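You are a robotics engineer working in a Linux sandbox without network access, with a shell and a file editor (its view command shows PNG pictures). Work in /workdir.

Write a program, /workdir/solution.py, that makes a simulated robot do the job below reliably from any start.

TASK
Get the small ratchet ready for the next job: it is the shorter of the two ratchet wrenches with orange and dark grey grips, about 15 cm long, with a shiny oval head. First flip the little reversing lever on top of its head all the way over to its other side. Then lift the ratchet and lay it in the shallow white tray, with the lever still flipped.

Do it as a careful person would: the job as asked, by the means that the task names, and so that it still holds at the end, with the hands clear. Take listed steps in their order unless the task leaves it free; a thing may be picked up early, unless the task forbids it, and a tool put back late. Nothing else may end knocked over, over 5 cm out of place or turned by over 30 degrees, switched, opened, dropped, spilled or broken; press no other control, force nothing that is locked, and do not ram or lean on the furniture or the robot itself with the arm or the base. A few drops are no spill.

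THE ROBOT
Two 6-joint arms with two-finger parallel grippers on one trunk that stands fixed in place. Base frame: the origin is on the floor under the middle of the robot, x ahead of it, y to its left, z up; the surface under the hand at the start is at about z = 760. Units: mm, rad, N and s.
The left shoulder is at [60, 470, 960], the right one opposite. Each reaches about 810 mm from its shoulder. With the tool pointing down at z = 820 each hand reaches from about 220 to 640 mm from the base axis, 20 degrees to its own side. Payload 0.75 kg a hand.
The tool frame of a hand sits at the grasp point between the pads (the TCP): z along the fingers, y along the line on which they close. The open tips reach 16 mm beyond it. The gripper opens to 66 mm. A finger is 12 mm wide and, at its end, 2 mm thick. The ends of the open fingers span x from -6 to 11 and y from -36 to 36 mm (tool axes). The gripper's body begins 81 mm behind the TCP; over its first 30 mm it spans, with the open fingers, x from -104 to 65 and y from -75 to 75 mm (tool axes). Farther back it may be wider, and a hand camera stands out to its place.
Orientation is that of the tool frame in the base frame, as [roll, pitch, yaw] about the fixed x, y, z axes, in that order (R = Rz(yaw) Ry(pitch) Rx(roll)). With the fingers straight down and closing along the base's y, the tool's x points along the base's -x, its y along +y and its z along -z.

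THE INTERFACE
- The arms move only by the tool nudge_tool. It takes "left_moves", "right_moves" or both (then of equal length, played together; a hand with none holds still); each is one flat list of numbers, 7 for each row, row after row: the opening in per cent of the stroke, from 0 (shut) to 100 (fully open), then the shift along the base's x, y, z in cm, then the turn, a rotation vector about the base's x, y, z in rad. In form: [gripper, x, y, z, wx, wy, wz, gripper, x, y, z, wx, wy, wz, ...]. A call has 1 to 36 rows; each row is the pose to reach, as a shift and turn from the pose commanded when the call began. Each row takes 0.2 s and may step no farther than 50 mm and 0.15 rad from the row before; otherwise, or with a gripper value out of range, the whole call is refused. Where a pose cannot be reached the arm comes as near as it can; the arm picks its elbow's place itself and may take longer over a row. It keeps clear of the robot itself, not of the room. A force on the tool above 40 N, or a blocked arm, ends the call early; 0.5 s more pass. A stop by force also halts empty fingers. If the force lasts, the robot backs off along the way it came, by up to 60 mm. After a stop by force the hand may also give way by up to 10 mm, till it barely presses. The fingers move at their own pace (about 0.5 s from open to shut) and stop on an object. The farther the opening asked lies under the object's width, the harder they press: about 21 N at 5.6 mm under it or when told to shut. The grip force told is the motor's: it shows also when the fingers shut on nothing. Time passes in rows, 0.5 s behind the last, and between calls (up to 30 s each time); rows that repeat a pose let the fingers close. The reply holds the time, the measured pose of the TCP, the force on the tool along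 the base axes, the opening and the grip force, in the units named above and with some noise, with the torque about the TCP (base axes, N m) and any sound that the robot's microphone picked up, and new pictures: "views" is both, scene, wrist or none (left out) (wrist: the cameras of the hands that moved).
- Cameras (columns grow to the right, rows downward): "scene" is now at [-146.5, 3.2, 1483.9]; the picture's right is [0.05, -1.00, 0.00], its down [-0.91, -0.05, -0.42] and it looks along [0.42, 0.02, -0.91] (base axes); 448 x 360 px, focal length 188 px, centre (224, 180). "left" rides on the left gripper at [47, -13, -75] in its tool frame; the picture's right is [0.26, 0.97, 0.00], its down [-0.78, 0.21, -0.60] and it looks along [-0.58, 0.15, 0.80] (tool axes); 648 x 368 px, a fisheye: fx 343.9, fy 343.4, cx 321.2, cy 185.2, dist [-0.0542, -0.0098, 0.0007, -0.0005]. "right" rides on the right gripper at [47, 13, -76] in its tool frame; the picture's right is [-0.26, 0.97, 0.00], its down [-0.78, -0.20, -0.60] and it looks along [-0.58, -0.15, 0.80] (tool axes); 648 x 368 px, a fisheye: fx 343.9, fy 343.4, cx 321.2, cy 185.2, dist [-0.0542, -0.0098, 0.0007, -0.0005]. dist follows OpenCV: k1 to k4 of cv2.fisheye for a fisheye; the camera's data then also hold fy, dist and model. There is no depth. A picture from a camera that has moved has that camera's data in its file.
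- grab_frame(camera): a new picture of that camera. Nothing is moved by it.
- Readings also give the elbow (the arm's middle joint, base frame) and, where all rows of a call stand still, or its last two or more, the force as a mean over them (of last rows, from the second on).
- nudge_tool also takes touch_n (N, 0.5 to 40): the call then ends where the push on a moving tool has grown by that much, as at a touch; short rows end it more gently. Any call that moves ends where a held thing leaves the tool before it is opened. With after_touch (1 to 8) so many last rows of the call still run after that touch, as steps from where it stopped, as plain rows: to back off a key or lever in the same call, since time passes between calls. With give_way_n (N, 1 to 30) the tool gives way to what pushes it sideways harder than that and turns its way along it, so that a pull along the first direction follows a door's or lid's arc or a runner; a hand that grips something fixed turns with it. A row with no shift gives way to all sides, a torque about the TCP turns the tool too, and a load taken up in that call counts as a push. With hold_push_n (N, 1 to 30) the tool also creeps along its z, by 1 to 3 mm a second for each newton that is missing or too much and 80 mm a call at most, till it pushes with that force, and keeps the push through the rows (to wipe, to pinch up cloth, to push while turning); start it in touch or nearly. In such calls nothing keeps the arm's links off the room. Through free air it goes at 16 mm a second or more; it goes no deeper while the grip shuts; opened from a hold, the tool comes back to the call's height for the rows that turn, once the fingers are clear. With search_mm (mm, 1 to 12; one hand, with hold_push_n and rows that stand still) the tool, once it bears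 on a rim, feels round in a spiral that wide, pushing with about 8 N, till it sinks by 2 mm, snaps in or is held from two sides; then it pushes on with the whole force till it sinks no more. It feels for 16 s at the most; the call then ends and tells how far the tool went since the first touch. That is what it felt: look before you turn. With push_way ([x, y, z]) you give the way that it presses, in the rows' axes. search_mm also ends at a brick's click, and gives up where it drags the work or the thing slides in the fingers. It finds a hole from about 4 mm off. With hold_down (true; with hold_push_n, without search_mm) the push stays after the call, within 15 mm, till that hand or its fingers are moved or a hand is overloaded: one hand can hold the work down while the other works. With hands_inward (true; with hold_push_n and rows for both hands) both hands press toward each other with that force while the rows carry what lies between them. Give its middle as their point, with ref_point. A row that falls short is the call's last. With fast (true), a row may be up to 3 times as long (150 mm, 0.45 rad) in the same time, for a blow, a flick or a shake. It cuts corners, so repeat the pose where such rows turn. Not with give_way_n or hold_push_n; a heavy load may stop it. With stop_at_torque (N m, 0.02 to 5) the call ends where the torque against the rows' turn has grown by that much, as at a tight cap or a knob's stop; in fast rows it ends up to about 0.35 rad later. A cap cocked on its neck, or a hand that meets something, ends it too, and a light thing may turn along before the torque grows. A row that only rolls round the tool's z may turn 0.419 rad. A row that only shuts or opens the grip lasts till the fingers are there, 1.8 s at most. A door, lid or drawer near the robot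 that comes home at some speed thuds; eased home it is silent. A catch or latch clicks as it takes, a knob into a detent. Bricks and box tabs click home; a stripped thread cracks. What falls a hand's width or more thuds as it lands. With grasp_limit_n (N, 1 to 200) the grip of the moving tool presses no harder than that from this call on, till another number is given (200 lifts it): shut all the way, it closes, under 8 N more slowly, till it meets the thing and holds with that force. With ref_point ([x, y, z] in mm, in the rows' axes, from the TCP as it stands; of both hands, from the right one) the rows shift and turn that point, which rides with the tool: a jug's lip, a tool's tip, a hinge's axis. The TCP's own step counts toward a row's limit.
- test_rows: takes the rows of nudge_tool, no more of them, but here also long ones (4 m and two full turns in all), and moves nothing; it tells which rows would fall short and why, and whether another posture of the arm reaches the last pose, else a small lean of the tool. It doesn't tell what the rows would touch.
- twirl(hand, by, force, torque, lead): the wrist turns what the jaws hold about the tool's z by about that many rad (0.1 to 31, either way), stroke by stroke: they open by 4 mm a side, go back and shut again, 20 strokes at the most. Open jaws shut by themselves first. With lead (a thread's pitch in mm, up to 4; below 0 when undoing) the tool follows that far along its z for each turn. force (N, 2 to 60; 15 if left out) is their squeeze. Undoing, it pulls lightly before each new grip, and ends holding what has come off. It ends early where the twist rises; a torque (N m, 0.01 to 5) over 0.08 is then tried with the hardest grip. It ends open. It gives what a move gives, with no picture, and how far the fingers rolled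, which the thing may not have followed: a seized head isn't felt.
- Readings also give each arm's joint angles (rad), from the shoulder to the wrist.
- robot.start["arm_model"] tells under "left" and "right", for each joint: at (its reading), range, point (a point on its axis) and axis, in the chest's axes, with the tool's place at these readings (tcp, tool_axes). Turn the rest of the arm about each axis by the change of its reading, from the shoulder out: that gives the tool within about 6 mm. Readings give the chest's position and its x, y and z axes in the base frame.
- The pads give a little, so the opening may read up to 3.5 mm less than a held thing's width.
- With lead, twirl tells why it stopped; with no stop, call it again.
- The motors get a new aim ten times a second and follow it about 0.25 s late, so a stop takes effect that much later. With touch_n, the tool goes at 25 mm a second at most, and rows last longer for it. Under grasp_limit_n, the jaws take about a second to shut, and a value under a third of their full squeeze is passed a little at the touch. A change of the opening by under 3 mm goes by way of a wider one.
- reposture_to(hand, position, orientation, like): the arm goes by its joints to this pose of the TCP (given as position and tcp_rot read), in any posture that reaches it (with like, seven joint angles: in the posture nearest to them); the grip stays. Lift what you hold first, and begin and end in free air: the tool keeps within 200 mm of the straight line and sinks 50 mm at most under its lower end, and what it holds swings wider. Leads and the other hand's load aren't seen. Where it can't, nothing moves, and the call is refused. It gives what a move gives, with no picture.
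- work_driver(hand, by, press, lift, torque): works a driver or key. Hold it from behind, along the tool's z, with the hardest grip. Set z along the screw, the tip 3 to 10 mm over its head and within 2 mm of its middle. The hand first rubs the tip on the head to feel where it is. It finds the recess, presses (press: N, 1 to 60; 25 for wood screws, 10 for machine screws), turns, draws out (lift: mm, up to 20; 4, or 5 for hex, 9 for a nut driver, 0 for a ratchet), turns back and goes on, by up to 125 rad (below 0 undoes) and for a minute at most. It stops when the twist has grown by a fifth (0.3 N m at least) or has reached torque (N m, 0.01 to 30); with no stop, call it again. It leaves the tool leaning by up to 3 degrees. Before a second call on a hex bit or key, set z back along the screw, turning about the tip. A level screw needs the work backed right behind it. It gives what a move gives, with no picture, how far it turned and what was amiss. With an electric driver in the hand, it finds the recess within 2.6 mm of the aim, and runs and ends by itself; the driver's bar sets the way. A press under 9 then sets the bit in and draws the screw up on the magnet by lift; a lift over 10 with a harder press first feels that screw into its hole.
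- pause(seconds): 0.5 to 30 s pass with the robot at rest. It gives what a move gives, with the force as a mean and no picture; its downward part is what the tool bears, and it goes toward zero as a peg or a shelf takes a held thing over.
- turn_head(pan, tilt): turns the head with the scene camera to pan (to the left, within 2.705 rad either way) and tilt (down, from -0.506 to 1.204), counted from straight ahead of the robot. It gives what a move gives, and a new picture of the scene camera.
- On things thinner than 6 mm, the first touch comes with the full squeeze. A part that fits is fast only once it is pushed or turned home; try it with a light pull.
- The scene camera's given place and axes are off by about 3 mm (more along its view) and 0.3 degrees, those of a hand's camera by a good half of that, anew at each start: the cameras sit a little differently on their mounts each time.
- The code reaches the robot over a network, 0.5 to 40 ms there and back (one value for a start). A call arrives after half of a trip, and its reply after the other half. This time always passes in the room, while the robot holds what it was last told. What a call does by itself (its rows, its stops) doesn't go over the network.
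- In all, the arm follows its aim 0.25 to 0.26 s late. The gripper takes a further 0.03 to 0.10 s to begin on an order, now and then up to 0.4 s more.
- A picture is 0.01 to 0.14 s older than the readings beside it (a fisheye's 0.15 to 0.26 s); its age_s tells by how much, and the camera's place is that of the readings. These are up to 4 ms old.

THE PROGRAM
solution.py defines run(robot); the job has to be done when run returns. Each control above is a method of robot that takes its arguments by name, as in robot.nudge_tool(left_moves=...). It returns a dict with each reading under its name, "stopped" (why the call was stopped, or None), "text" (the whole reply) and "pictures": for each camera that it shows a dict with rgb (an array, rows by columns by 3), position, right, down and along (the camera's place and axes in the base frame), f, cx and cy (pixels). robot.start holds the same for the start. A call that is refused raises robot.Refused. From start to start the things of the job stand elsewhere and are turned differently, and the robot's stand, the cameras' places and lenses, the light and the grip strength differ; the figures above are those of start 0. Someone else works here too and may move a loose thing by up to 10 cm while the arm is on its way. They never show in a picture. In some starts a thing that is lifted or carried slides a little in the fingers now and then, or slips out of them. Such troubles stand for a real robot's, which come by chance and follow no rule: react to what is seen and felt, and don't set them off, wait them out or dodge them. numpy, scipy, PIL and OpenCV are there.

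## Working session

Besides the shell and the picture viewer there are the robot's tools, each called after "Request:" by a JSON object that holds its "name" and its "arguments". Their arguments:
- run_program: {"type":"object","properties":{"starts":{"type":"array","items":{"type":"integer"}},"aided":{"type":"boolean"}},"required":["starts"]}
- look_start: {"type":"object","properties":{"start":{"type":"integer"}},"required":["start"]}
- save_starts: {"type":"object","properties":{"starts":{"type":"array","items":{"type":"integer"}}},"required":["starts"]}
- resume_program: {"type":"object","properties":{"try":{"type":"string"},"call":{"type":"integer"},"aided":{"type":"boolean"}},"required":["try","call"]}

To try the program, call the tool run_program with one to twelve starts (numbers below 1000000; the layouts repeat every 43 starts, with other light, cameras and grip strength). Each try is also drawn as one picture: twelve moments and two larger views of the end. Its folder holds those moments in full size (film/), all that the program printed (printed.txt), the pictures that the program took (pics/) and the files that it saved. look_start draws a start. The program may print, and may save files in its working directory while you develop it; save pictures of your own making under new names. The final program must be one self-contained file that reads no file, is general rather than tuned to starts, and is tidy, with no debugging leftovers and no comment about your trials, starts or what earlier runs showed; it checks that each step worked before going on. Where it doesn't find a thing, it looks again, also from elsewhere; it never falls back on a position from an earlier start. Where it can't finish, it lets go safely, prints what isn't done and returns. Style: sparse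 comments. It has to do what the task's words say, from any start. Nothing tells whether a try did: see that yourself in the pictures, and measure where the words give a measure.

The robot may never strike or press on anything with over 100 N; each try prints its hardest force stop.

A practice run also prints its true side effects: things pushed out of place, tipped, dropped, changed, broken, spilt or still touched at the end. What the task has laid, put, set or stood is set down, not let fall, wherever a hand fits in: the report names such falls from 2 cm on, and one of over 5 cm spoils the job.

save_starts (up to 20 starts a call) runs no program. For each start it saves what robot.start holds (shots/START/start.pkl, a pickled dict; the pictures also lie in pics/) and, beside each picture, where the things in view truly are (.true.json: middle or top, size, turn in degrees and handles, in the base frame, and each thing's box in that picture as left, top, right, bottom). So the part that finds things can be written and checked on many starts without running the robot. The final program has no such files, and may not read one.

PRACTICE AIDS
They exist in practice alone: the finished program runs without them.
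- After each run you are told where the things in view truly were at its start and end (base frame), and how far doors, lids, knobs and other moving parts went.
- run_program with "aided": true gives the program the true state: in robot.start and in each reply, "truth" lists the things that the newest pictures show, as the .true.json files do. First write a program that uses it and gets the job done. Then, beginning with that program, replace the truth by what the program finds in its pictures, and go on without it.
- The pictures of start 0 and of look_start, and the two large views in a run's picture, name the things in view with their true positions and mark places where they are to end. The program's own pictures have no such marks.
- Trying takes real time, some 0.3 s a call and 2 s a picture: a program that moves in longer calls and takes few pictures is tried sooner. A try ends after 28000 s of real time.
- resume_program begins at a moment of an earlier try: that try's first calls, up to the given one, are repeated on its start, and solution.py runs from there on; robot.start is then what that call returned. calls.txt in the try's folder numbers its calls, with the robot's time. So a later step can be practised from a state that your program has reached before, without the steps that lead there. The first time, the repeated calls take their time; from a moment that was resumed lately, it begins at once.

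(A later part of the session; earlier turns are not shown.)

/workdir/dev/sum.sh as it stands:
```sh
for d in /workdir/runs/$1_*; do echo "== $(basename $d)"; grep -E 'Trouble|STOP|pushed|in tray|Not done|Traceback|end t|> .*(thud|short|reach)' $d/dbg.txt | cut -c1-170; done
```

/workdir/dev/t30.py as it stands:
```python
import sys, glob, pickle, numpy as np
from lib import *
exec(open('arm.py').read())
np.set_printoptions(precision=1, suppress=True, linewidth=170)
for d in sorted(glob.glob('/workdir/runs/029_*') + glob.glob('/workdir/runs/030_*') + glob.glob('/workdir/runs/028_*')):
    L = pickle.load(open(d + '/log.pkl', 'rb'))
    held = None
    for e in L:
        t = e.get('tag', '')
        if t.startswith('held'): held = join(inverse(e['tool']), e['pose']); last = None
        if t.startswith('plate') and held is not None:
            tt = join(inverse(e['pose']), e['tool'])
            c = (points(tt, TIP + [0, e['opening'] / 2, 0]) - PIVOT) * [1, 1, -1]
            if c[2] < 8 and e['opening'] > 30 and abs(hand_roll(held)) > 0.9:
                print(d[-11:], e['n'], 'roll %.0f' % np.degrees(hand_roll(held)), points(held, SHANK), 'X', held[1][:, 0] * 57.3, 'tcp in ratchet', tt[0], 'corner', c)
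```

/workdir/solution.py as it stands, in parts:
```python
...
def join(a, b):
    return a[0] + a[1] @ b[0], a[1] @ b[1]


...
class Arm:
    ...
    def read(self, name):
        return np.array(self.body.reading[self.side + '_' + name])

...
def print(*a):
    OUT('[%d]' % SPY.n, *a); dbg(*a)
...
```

Request:
{"name": "run_program", "arguments": {"starts": [90,92,97,89]}}

```text
start 90: the program ran to its end; ended at 156 s after 111 calls; force stops 0; side effects: none; picture: runs/031_start90/film.png
truly, at the start (base frame, mm): small ratchet middle [490.0, 63.0, 771.0], turned -27.0 degrees; spares tray top [428.0, -201.0, 763.0], turned 155.0 degrees; star bit socket middle [442.0, 99.0, 791.0], turned -27.0 degrees; spares tray middle [428.0, -201.0, 771.0], turned 155.0 degrees; spinner handle middle [635.0, 256.0, 772.0], turned 100.0 degrees; long spline bit middle [618.0, 79.0, 774.0], turned -102.0 degrees; long spline bit middle [633.0, 75.0, 774.0], turned -102.0 degrees; long hex bit middle [648.0, 73.0, 774.0], turned -102.0 degrees; long hex bit middle [664.0, 69.0, 774.0], turned -102.0 degrees; worn sealing ring middle [642.0, 322.0, 769.0], turned -90.0 degrees; reducer cover middle [646.0, 321.0, 766.0], turned -90.0 degrees; big ratchet middle [713.0, 156.0, 778.0], turned 177.0 degrees; long star bit middle [701.0, 61.0, 774.0], turned -102.0 degrees; bit case middle [706.0, 66.0, 770.0], turned -102.0 degrees; long star bit middle [718.0, 58.0, 774.0], turned -102.0 degrees; small socket middle [717.0, 269.0, 766.0], turned 100.0 degrees
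truly, at the end (base frame, mm): small ratchet reverse lever middle [460.0, -208.0, 769.0], turned to 25.0 degrees (shut -25.0, open 25.0); small ratchet middle [419.0, -194.0, 775.0], turned 155.0 degrees; spares tray top [428.0, -204.0, 763.0], turned 155.0 degrees; star bit socket middle [466.0, -231.0, 794.0], turned 155.0 degrees; spares tray middle [428.0, -204.0, 771.0], turned 155.0 degrees; small ratchet release button middle [475.0, -215.0, 770.0], slid to -0.0 (shut 0.0, open 3.0); loose bolt middle [587.0, -437.0, 768.0], turned 68.0 degrees; loose bolt middle [581.0, -462.0, 768.0], turned -21.0 degrees; spinner handle middle [635.0, 256.0, 772.0], turned 100.0 degrees; bolt tray middle [610.0, -480.0, 770.0], turned -88.0 degrees; loose bolt middle [583.0, -529.0, 768.0], turned -33.0 degrees; loose bolt middle [636.0, -438.0, 768.0], turned -86.0 degrees; reducer cover middle [646.0, 321.0, 766.0], turned -90.0 degrees; reducer body middle [647.0, 412.0, 783.0], turned -90.0 degrees
truly, parts that move: bit case catch turns from 0 (shut) to 25 (open) degrees: -0 at the start, -0 to -0 on the way, -0 at the end; bit case lid turns from 0 (shut) to 180 (open) degrees: 180 at the start, 180 to 180 on the way, 180 at the end; small ratchet reverse lever turns from -25 (shut) to 25 (open) degrees: -25 at the start, -25 to 25 on the way, 25 at the end; small ratchet drive turns from 0 (shut) to 360 (open) degrees: 0 at the start, 0 to 0 on the way, 0 at the end; small ratchet release button slides from 0 (shut) to 3 (open) mm: -0 at the start, -0 to -0 on the way, -0 at the end; test pump slides from 0 (shut) to 55 (open) mm: -0 at the start, -0 to -0 on the way, -0 at the end; vent valve turns from 0 (shut) to 90 (open) degrees: 0 at the start, 0 to 0 on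 the way, 0 at the end
[0] fault B
[30] fire B
[33] Trouble: the ratchet has slipped out of the fingers
[111] end t 155.6 calls 111 pictures 28

start 92: the program ran to its end; ended at 190 s after 143 calls; force stops 0; side effects: none; picture: runs/031_start92/film.png
truly, at the start (base frame, mm): small ratchet middle [277.0, 83.0, 771.0], turned -170.0 degrees; spares tray top [438.0, -192.0, 763.0], turned 46.0 degrees; star bit socket middle [337.0, 83.0, 791.0], turned -170.0 degrees; small ratchet drive middle [336.0, 89.0, 779.0], turned to 0.0 degrees (shut 0.0, open 360.0); spinner handle middle [585.0, 256.0, 772.0], turned 100.0 degrees; long spline bit middle [568.0, 78.0, 774.0], turned -102.0 degrees; spares tray middle [438.0, -192.0, 771.0], turned 46.0 degrees; long spline bit middle [583.0, 75.0, 774.0], turned -102.0 degrees; worn sealing ring middle [592.0, 322.0, 769.0], turned -90.0 degrees; long hex bit middle [598.0, 73.0, 774.0], turned -102.0 degrees; reducer cover middle [596.0, 321.0, 766.0], turned -90.0 degrees; long hex bit middle [614.0, 69.0, 774.0], turned -102.0 degrees; big ratchet middle [663.0, 156.0, 778.0], turned 177.0 degrees; small socket middle [667.0, 269.0, 766.0], turned 100.0 degrees; long star bit middle [651.0, 61.0, 774.0], turned -102.0 degrees; reducer body middle [597.0, 412.0, 783.0], turned -90.0 degrees
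truly, at the end (base frame, mm): small ratchet reverse lever middle [480.0, -171.0, 779.0], turned to 25.0 degrees (shut -25.0, open 25.0); small ratchet middle [442.0, -194.0, 775.0], turned -138.0 degrees; spares tray top [443.0, -195.0, 763.0], turned 46.0 degrees; spares tray middle [443.0, -195.0, 771.0], turned 46.0 degrees; small ratchet release button middle [491.0, -160.0, 779.0], slid to -0.0 (shut 0.0, open 3.0); loose bolt middle [537.0, -437.0, 768.0], turned 68.0 degrees; star bit socket middle [471.0, -138.0, 773.0], turned -138.0 degrees; loose bolt middle [530.0, -463.0, 768.0], turned -21.0 degrees; spinner handle middle [585.0, 256.0, 772.0], turned 100.0 degrees; loose bolt middle [562.0, -473.0, 768.0], turned 13.0 degrees; worn sealing ring middle [592.0, 322.0, 769.0], turned -90.0 degrees; loose bolt middle [586.0, -438.0, 768.0], turned -86.0 degrees; bolt tray middle [560.0, -480.0, 770.0], turned -88.0 degrees; loose bolt middle [556.0, -501.0, 768.0], turned 111.0 degrees; reducer cover middle [596.0, 321.0, 766.0], turned -90.0 degrees; loose bolt middle [533.0, -529.0, 768.0], turned -33.0 degrees
truly, parts that move: small ratchet drive turns from 0 (shut) to 360 (open) degrees: 0 at the start, 0 to 0 on the way, -0 at the end; bit case catch turns from 0 (shut) to 25 (open) degrees: -0 at the start, -0 to -0 on the way, -0 at the end; bit case lid turns from 0 (shut) to 180 (open) degrees: 180 at the start, 180 to 180 on the way, 180 at the end; test pump slides from 0 (shut) to 55 (open) mm: -0 at the start, -0 to -0 on the way, -0 at the end; small ratchet reverse lever turns from -25 (shut) to 25 (open) degrees: -25 at the start, -25 to 25 on the way, 25 at the end; small ratchet release button slides from 0 (shut) to 3 (open) mm: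 -0 at the start, -0 to -0 on the way, -0 at the end; vent valve turns from 0 (shut) to 90 (open) degrees: 0 at the start, 0 to 0 on the way, 0 at the end
[0] fault D
[71] fire D
[74] Trouble: the ratchet has slipped out of the fingers
[143] end t 190.4 calls 143 pictures 39

start 97: the program ran to its end; ended at 140 s after 99 calls; force stops 0; side effects: none; picture: runs/031_start97/film.png
truly, at the start (base frame, mm): small ratchet middle [450.0, 146.0, 771.0], turned 174.0 degrees; spares tray top [311.0, -17.0, 763.0], turned -109.0 degrees; spares tray middle [311.0, -17.0, 771.0], turned -109.0 degrees; long spline bit middle [568.0, 229.0, 774.0], turned -102.0 degrees; long spline bit middle [583.0, 225.0, 774.0], turned -102.0 degrees; long hex bit middle [598.0, 223.0, 774.0], turned -102.0 degrees; long hex bit middle [614.0, 219.0, 774.0], turned -102.0 degrees; spinner handle middle [585.0, 406.0, 772.0], turned 100.0 degrees; long star bit middle [651.0, 211.0, 774.0], turned -102.0 degrees; big ratchet middle [663.0, 306.0, 778.0], turned 177.0 degrees; bit case catch middle [606.0, 45.0, 785.0], turned to -0.0 degrees (shut 0.0, open 25.0); bit case lid middle [632.0, 102.0, 772.0], turned to 180.0 degrees (shut 0.0, open 180.0); bit case middle [656.0, 216.0, 770.0], turned -102.0 degrees; long star bit middle [668.0, 208.0, 774.0], turned -102.0 degrees; short hex bit middle [681.0, 181.0, 774.0], turned -102.0 degrees; short hex bit middle [694.0, 225.0, 774.0], turned -102.0 degrees
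truly, at the end (base frame, mm): small ratchet middle [310.0, -24.0, 775.0], turned 70.0 degrees; spares tray top [306.0, -14.0, 763.0], turned -110.0 degrees; loose bolt middle [531.0, -312.0, 768.0], turned -21.0 degrees; loose bolt middle [533.0, -379.0, 768.0], turned -33.0 degrees; loose bolt middle [537.0, -287.0, 768.0], turned 68.0 degrees; loose bolt middle [556.0, -351.0, 768.0], turned 111.0 degrees; loose bolt middle [562.0, -323.0, 768.0], turned 13.0 degrees; bolt tray middle [560.0, -330.0, 770.0], turned -88.0 degrees; star bit socket middle [278.0, -75.0, 794.0], turned 70.0 degrees; small ratchet drive middle [285.0, -78.0, 783.0], turned to 0.0 degrees (shut 0.0, open 360.0); loose bolt middle [584.0, -341.0, 768.0], turned -37.0 degrees; loose bolt middle [584.0, -381.0, 768.0], turned 115.0 degrees; spinner handle middle [585.0, 406.0, 772.0], turned 100.0 degrees; loose bolt middle [586.0, -288.0, 768.0], turned -86.0 degrees; long spline bit middle [568.0, 228.0, 774.0], turned -102.0 degrees; long spline bit middle [583.0, 225.0, 774.0], turned -102.0 degrees
truly, parts that move: bit case catch turns from 0 (shut) to 25 (open) degrees: -0 at the start, -0 to -0 on the way, -0 at the end; bit case lid turns from 0 (shut) to 180 (open) degrees: 180 at the start, 180 to 180 on the way, 180 at the end; small ratchet drive turns from 0 (shut) to 360 (open) degrees: 0 at the start, 0 to 0 on the way, 0 at the end; small ratchet reverse lever turns from -25 (shut) to 25 (open) degrees: -25 at the start, -25 to 25 on the way, 25 at the end; small ratchet release button slides from 0 (shut) to 3 (open) mm: -0 at the start, -0 to -0 on the way, -0 at the end; test pump slides from 0 (shut) to 55 (open) mm: -0 at the start, -0 to -0 on the way, -0 at the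 end
[0] fault A
[24] fire A
[28] Trouble: the ratchet has slipped out of the fingers
[99] end t 140.3 calls 99 pictures 27

start 89: the program ran to its end; ended at 202 s after 152 calls; force stops 0; side effects: none; picture: runs/031_start89/film.png
truly, at the start (base frame, mm): small ratchet middle [286.0, 164.0, 771.0], turned -155.0 degrees; spares tray top [444.0, -61.0, 763.0], turned 176.0 degrees; spares tray middle [444.0, -61.0, 771.0], turned 176.0 degrees; spinner handle middle [585.0, 406.0, 772.0], turned 100.0 degrees; star bit socket middle [345.0, 179.0, 791.0], turned -155.0 degrees; small ratchet drive middle [342.0, 185.0, 779.0], turned to 0.0 degrees (shut 0.0, open 360.0); long spline bit middle [568.0, 229.0, 774.0], turned -102.0 degrees; long spline bit middle [583.0, 225.0, 774.0], turned -102.0 degrees; worn sealing ring middle [592.0, 472.0, 769.0], turned -90.0 degrees; long hex bit middle [598.0, 223.0, 774.0], turned -102.0 degrees; reducer cover middle [596.0, 471.0, 766.0], turned -90.0 degrees; big ratchet middle [663.0, 306.0, 778.0], turned 177.0 degrees; long hex bit middle [614.0, 219.0, 774.0], turned -102.0 degrees; bit case catch middle [606.0, 45.0, 785.0], turned to -0.0 degrees (shut 0.0, open 25.0); small socket middle [667.0, 419.0, 766.0], turned 100.0 degrees; long star bit middle [651.0, 211.0, 774.0], turned -102.0 degrees
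truly, at the end (base frame, mm): small ratchet reverse lever middle [494.0, -92.0, 779.0], turned to 25.0 degrees (shut -25.0, open 25.0); small ratchet middle [450.0, -85.0, 775.0], turned -179.0 degrees; spares tray top [447.0, -69.0, 763.0], turned 176.0 degrees; loose bolt middle [531.0, -312.0, 768.0], turned -21.0 degrees; loose bolt middle [533.0, -379.0, 768.0], turned -33.0 degrees; loose bolt middle [537.0, -287.0, 768.0], turned 68.0 degrees; loose bolt middle [556.0, -351.0, 768.0], turned 111.0 degrees; spinner handle middle [585.0, 406.0, 772.0], turned 100.0 degrees; loose bolt middle [562.0, -323.0, 768.0], turned 13.0 degrees; bolt tray middle [560.0, -330.0, 770.0], turned -88.0 degrees; loose bolt middle [584.0, -341.0, 768.0], turned -37.0 degrees; loose bolt middle [584.0, -381.0, 768.0], turned 115.0 degrees; loose bolt middle [586.0, -288.0, 768.0], turned -86.0 degrees; long spline bit middle [568.0, 229.0, 774.0], turned -102.0 degrees; long spline bit middle [583.0, 225.0, 774.0], turned -102.0 degrees; long hex bit middle [598.0, 223.0, 774.0], turned -102.0 degrees
truly, parts that move: small ratchet drive turns from 0 (shut) to 360 (open) degrees: 0 at the start, -2.5 to 0 on the way, -2.4 at the end; bit case catch turns from 0 (shut) to 25 (open) degrees: -0 at the start, -0 to -0 on the way, -0 at the end; bit case lid turns from 0 (shut) to 180 (open) degrees: 180 at the start, 180 to 180 on the way, 180 at the end; small ratchet reverse lever turns from -25 (shut) to 25 (open) degrees: -25 at the start, -25 to 25 on the way, 25 at the end; small ratchet release button slides from 0 (shut) to 3 (open) mm: -0 at the start, -0 to -0 on the way, -0 at the end; test pump slides from 0 (shut) to 55 (open) mm: -0 at the start, -0 to -0 on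 the way, -0 at the end; pressure screw turns from 0 (shut) to 720 (open) degrees: 0 at the start, 0 to 0 on the way, 0 at the end
[0] fault C
[75] fire C
[79] Trouble: the tray is now out of reach
[83] Trouble: the ratchet has slipped out of the fingers
[152] end t 201.7 calls 152 pictures 41
```

```bash
cd /workdir/dev; sh sum.sh 031; sed -i "s/for d in sorted(.*/for d in sorted(glob.glob('\/workdir\/runs\/031_*')):/" t30.py; python3 t30.py
cat > final.py <<'E'
import re, ast
src = ''.join(open('/workdir/dev/%s.py' % f).read() for f in ('head', 'kinc', 'cam', 'vis', 'arm', 'job'))
src = ''.join(l for l in src.splitlines(True) if not re.match(r'\s*(dbg|keep|truth|tray_truth|plate)\(', l))
ast.parse(src)
open('/workdir/solution.py', 'w').write(src)
E
python3 final.py; cd ..; wc solution.py; python3 -m pyflakes solution.py 2>&1 | head; awk 'length > 130 {print FILENAME": "FNR": "length}' solution.py; grep -n -E 'dbg|keep\(|truth|open\(|pickle' solution.py
```

```text
== 031_start89
[73] pushed ['click'] False out -0.8 over -0.6 angle 22
[79] Trouble: the tray is now out of reach
[83] Trouble: the ratchet has slipped out of the fingers
[84]    > heard: thud
[133] pushed [] True out 0.1 over -0.9 angle 22
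[151] in tray False [-75.9   8.7  -3.2  67.5  21.8  -7.7] roll 105
[152] end t 201.7 calls 152 pictures 41
== 031_start90
[33] Trouble: the ratchet has slipped out of the fingers
[92] pushed ['click'] False out -1.4 over -1.0 angle 22
[110] in tray False [-61.2 -11.3 -16.4  82.8  -9.8 -15.1] roll -37
[111] end t 155.6 calls 111 pictures 28
== 031_start92
[62] pushed ['click'] False out 0.5 over 0.5 angle 22
[74] Trouble: the ratchet has slipped out of the fingers
[125] pushed [] True out -0.4 over 0.3 angle 22
[142] in tray False [ 71.1  -2.7  -1.4 -72.6   5.9  -4.1] roll 106
[143] end t 190.4 calls 143 pictures 39
== 031_start97
[28] Trouble: the ratchet has slipped out of the fingers
[77] pushed ['click'] False out -0.8 over 0.9 angle 20
[98] in tray False [-76.1 -10.1 -10.2  67.7  -7.  -15.6] roll -42
[99] end t 140.3 calls 99 pictures 27
031_start89 121 roll 90 [ 0.2 -1.3  9.3] X [57.3  1.3 -1.2] tcp in ratchet [ 20.7   9.3 -28.8] corner [ 9.4 -9.   5.5]
031_start89 126 roll 90 [ 0.2 -1.3  9.3] X [57.3  1.3 -1.2] tcp in ratchet [ 20.9   8.9 -22.2] corner [10.  -9.4 -0.9]
031_start92 113 roll 64 [ 0.5 -0.5  7.6] X [57.2  0.1 -3.8] tcp in ratchet [ 19.9   8.7 -29.3] corner [ 8.4 -9.3  5.8]
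031_start92 118 roll 64 [ 0.5 -0.5  7.6] X [57.2  0.1 -3.8] tcp in ratchet [ 20.    8.4 -22.2] corner [ 8.6 -9.7 -1.3]
 1207  7205 55630 solution.py
python3.13: No module named pyflakes
solution.py: 478: 132
```

```bash
cd /workdir; cat > dev/lint.py <<'E'
import ast, builtins, collections, re
src = open('/workdir/solution.py').read(); t = ast.parse(src)
words = collections.Counter(re.findall(r'[A-Za-z_]\w*', src))
for n in ast.walk(t):
    if isinstance(n, (ast.FunctionDef, ast.ClassDef)) and words[n.name] < 2: print('unused', n.name)
top = {x.id for n in t.body for x in ast.walk(n) if isinstance(n, ast.Assign) and isinstance(x, ast.Name)}
print('unused constants', [k for k in top if words[k] < 2])
for f in ast.walk(t):
    if isinstance(f, ast.FunctionDef):
        st = {x.id for x in ast.walk(f) if isinstance(x, ast.Name) and isinstance(x.ctx, ast.Store)} | {a.arg for a in f.args.args}
        ld = {x.id for x in ast.walk(f) if isinstance(x, ast.Name) and isinstance(x.ctx, ast.Load)}
        u = st - ld - {'_', 'self'}
        if u: print('unused in', f.name, u)
st = {x.id for x in ast.walk(t) if isinstance(x, ast.Name) and isinstance(x.ctx, ast.Store)} | {x.arg for x in ast.walk(t) if isinstance(x, ast.arg)} | {x.name for x in ast.walk(t) if isinstance(x, (ast.FunctionDef, ast.ClassDef, ast.ExceptHandler))} | {(a.asname or a.name) for x in ast.walk(t) if isinstance(x, (ast.Import, ast.ImportFrom)) for a in x.names}
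print('undefined', {x.id for x in ast.walk(t) if isinstance(x, ast.Name)} - st - set(dir(builtins)))
sa = {x.attr for x in ast.walk(t) if isinstance(x, ast.Attribute) and isinstance(x.ctx, ast.Store)}
la = {x.attr for x in ast.walk(t) if isinstance(x, ast.Attribute) and isinstance(x.ctx, ast.Load)}
print('attrs never read', sa - la)
E
python3 dev/lint.py; sed -n 474,480p solution.py; grep -n '#' solution.py
```

```text
unused constants []
undefined set()
attrs never read {'sounds'}
        for turn in np.arange(1 - sizes, sizes) * 0.08:
            x, y = (u * np.cos(turn) + v * np.sin(turn)) / size + 4, (v * np.cos(turn) - u * np.sin(turn)) / size
            used, marks = plate_used(x, y).astype('f4'), plate_marks(x, y, 0.6)
            marks = ((marks[used > 0].mean() - marks) * used).astype('f4')
            fit, mean, square = (cv2.matchTemplate(a, b, cv2.TM_CCORR) for a, b in ((flat, marks), (flat, used), (flat ** 2, used)))
            match = fit / np.linalg.norm(marks) / np.sqrt(np.maximum(square - mean ** 2 / used.sum(), 0) + 1)
            j, i = np.unravel_index(match.argmax(), match.shape)
25:# ---------------------------------------------------------------- geometry
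180:# ---------------------------------------------------------------- fitting tools
230:# ---------------------------------------------------------------- the hand's own fingers
232:# Tool frame, with y counted outward from the finger's inner face.
285:# ---------------------------------------------------------------- the ratchet
287:# Ratchet frame: origin in the middle of the head, x toward the tail, z toward the socket; the lever is on -z.
301:    # Glare clips the red channel; the other two tell how much of it is lost.
445:    # The grip looks alike from both faces. The socket rests pointing up or to a side.
449:# ---------------------------------------------------------------- the plate on the head and its lever
518:# ---------------------------------------------------------------- the tray
584:# ---------------------------------------------------------------- the arms
825:# ---------------------------------------------------------------- flipping the lever
937:        # The arms give way, so the push goes on in small steps till one has followed the lever's click.
954:            # The idle finger would come down on the holder's fingers.
962:# ---------------------------------------------------------------- the job
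```

```bash
cd /workdir/dev; python3 - <<'E'
s = open('vis.py').read()
a = "            fit, mean, square = (cv2.matchTemplate(a, b, cv2.TM_CCORR) for a, b in ((flat, marks), (flat, used), (flat ** 2, used)))\n"
b = "            fit, mean, square = (cv2.matchTemplate(a, b, cv2.TM_CCORR)\n                                 for a, b in ((flat, marks), (flat, used), (flat ** 2, used)))\n"
assert a in s
open('vis.py', 'w').write(s.replace(a, b))
E
python3 final.py; md5sum ../solution.py
```

```text
8f5b6bfd1c22735fe2c427dfeb8f95b9  ../solution.py
```

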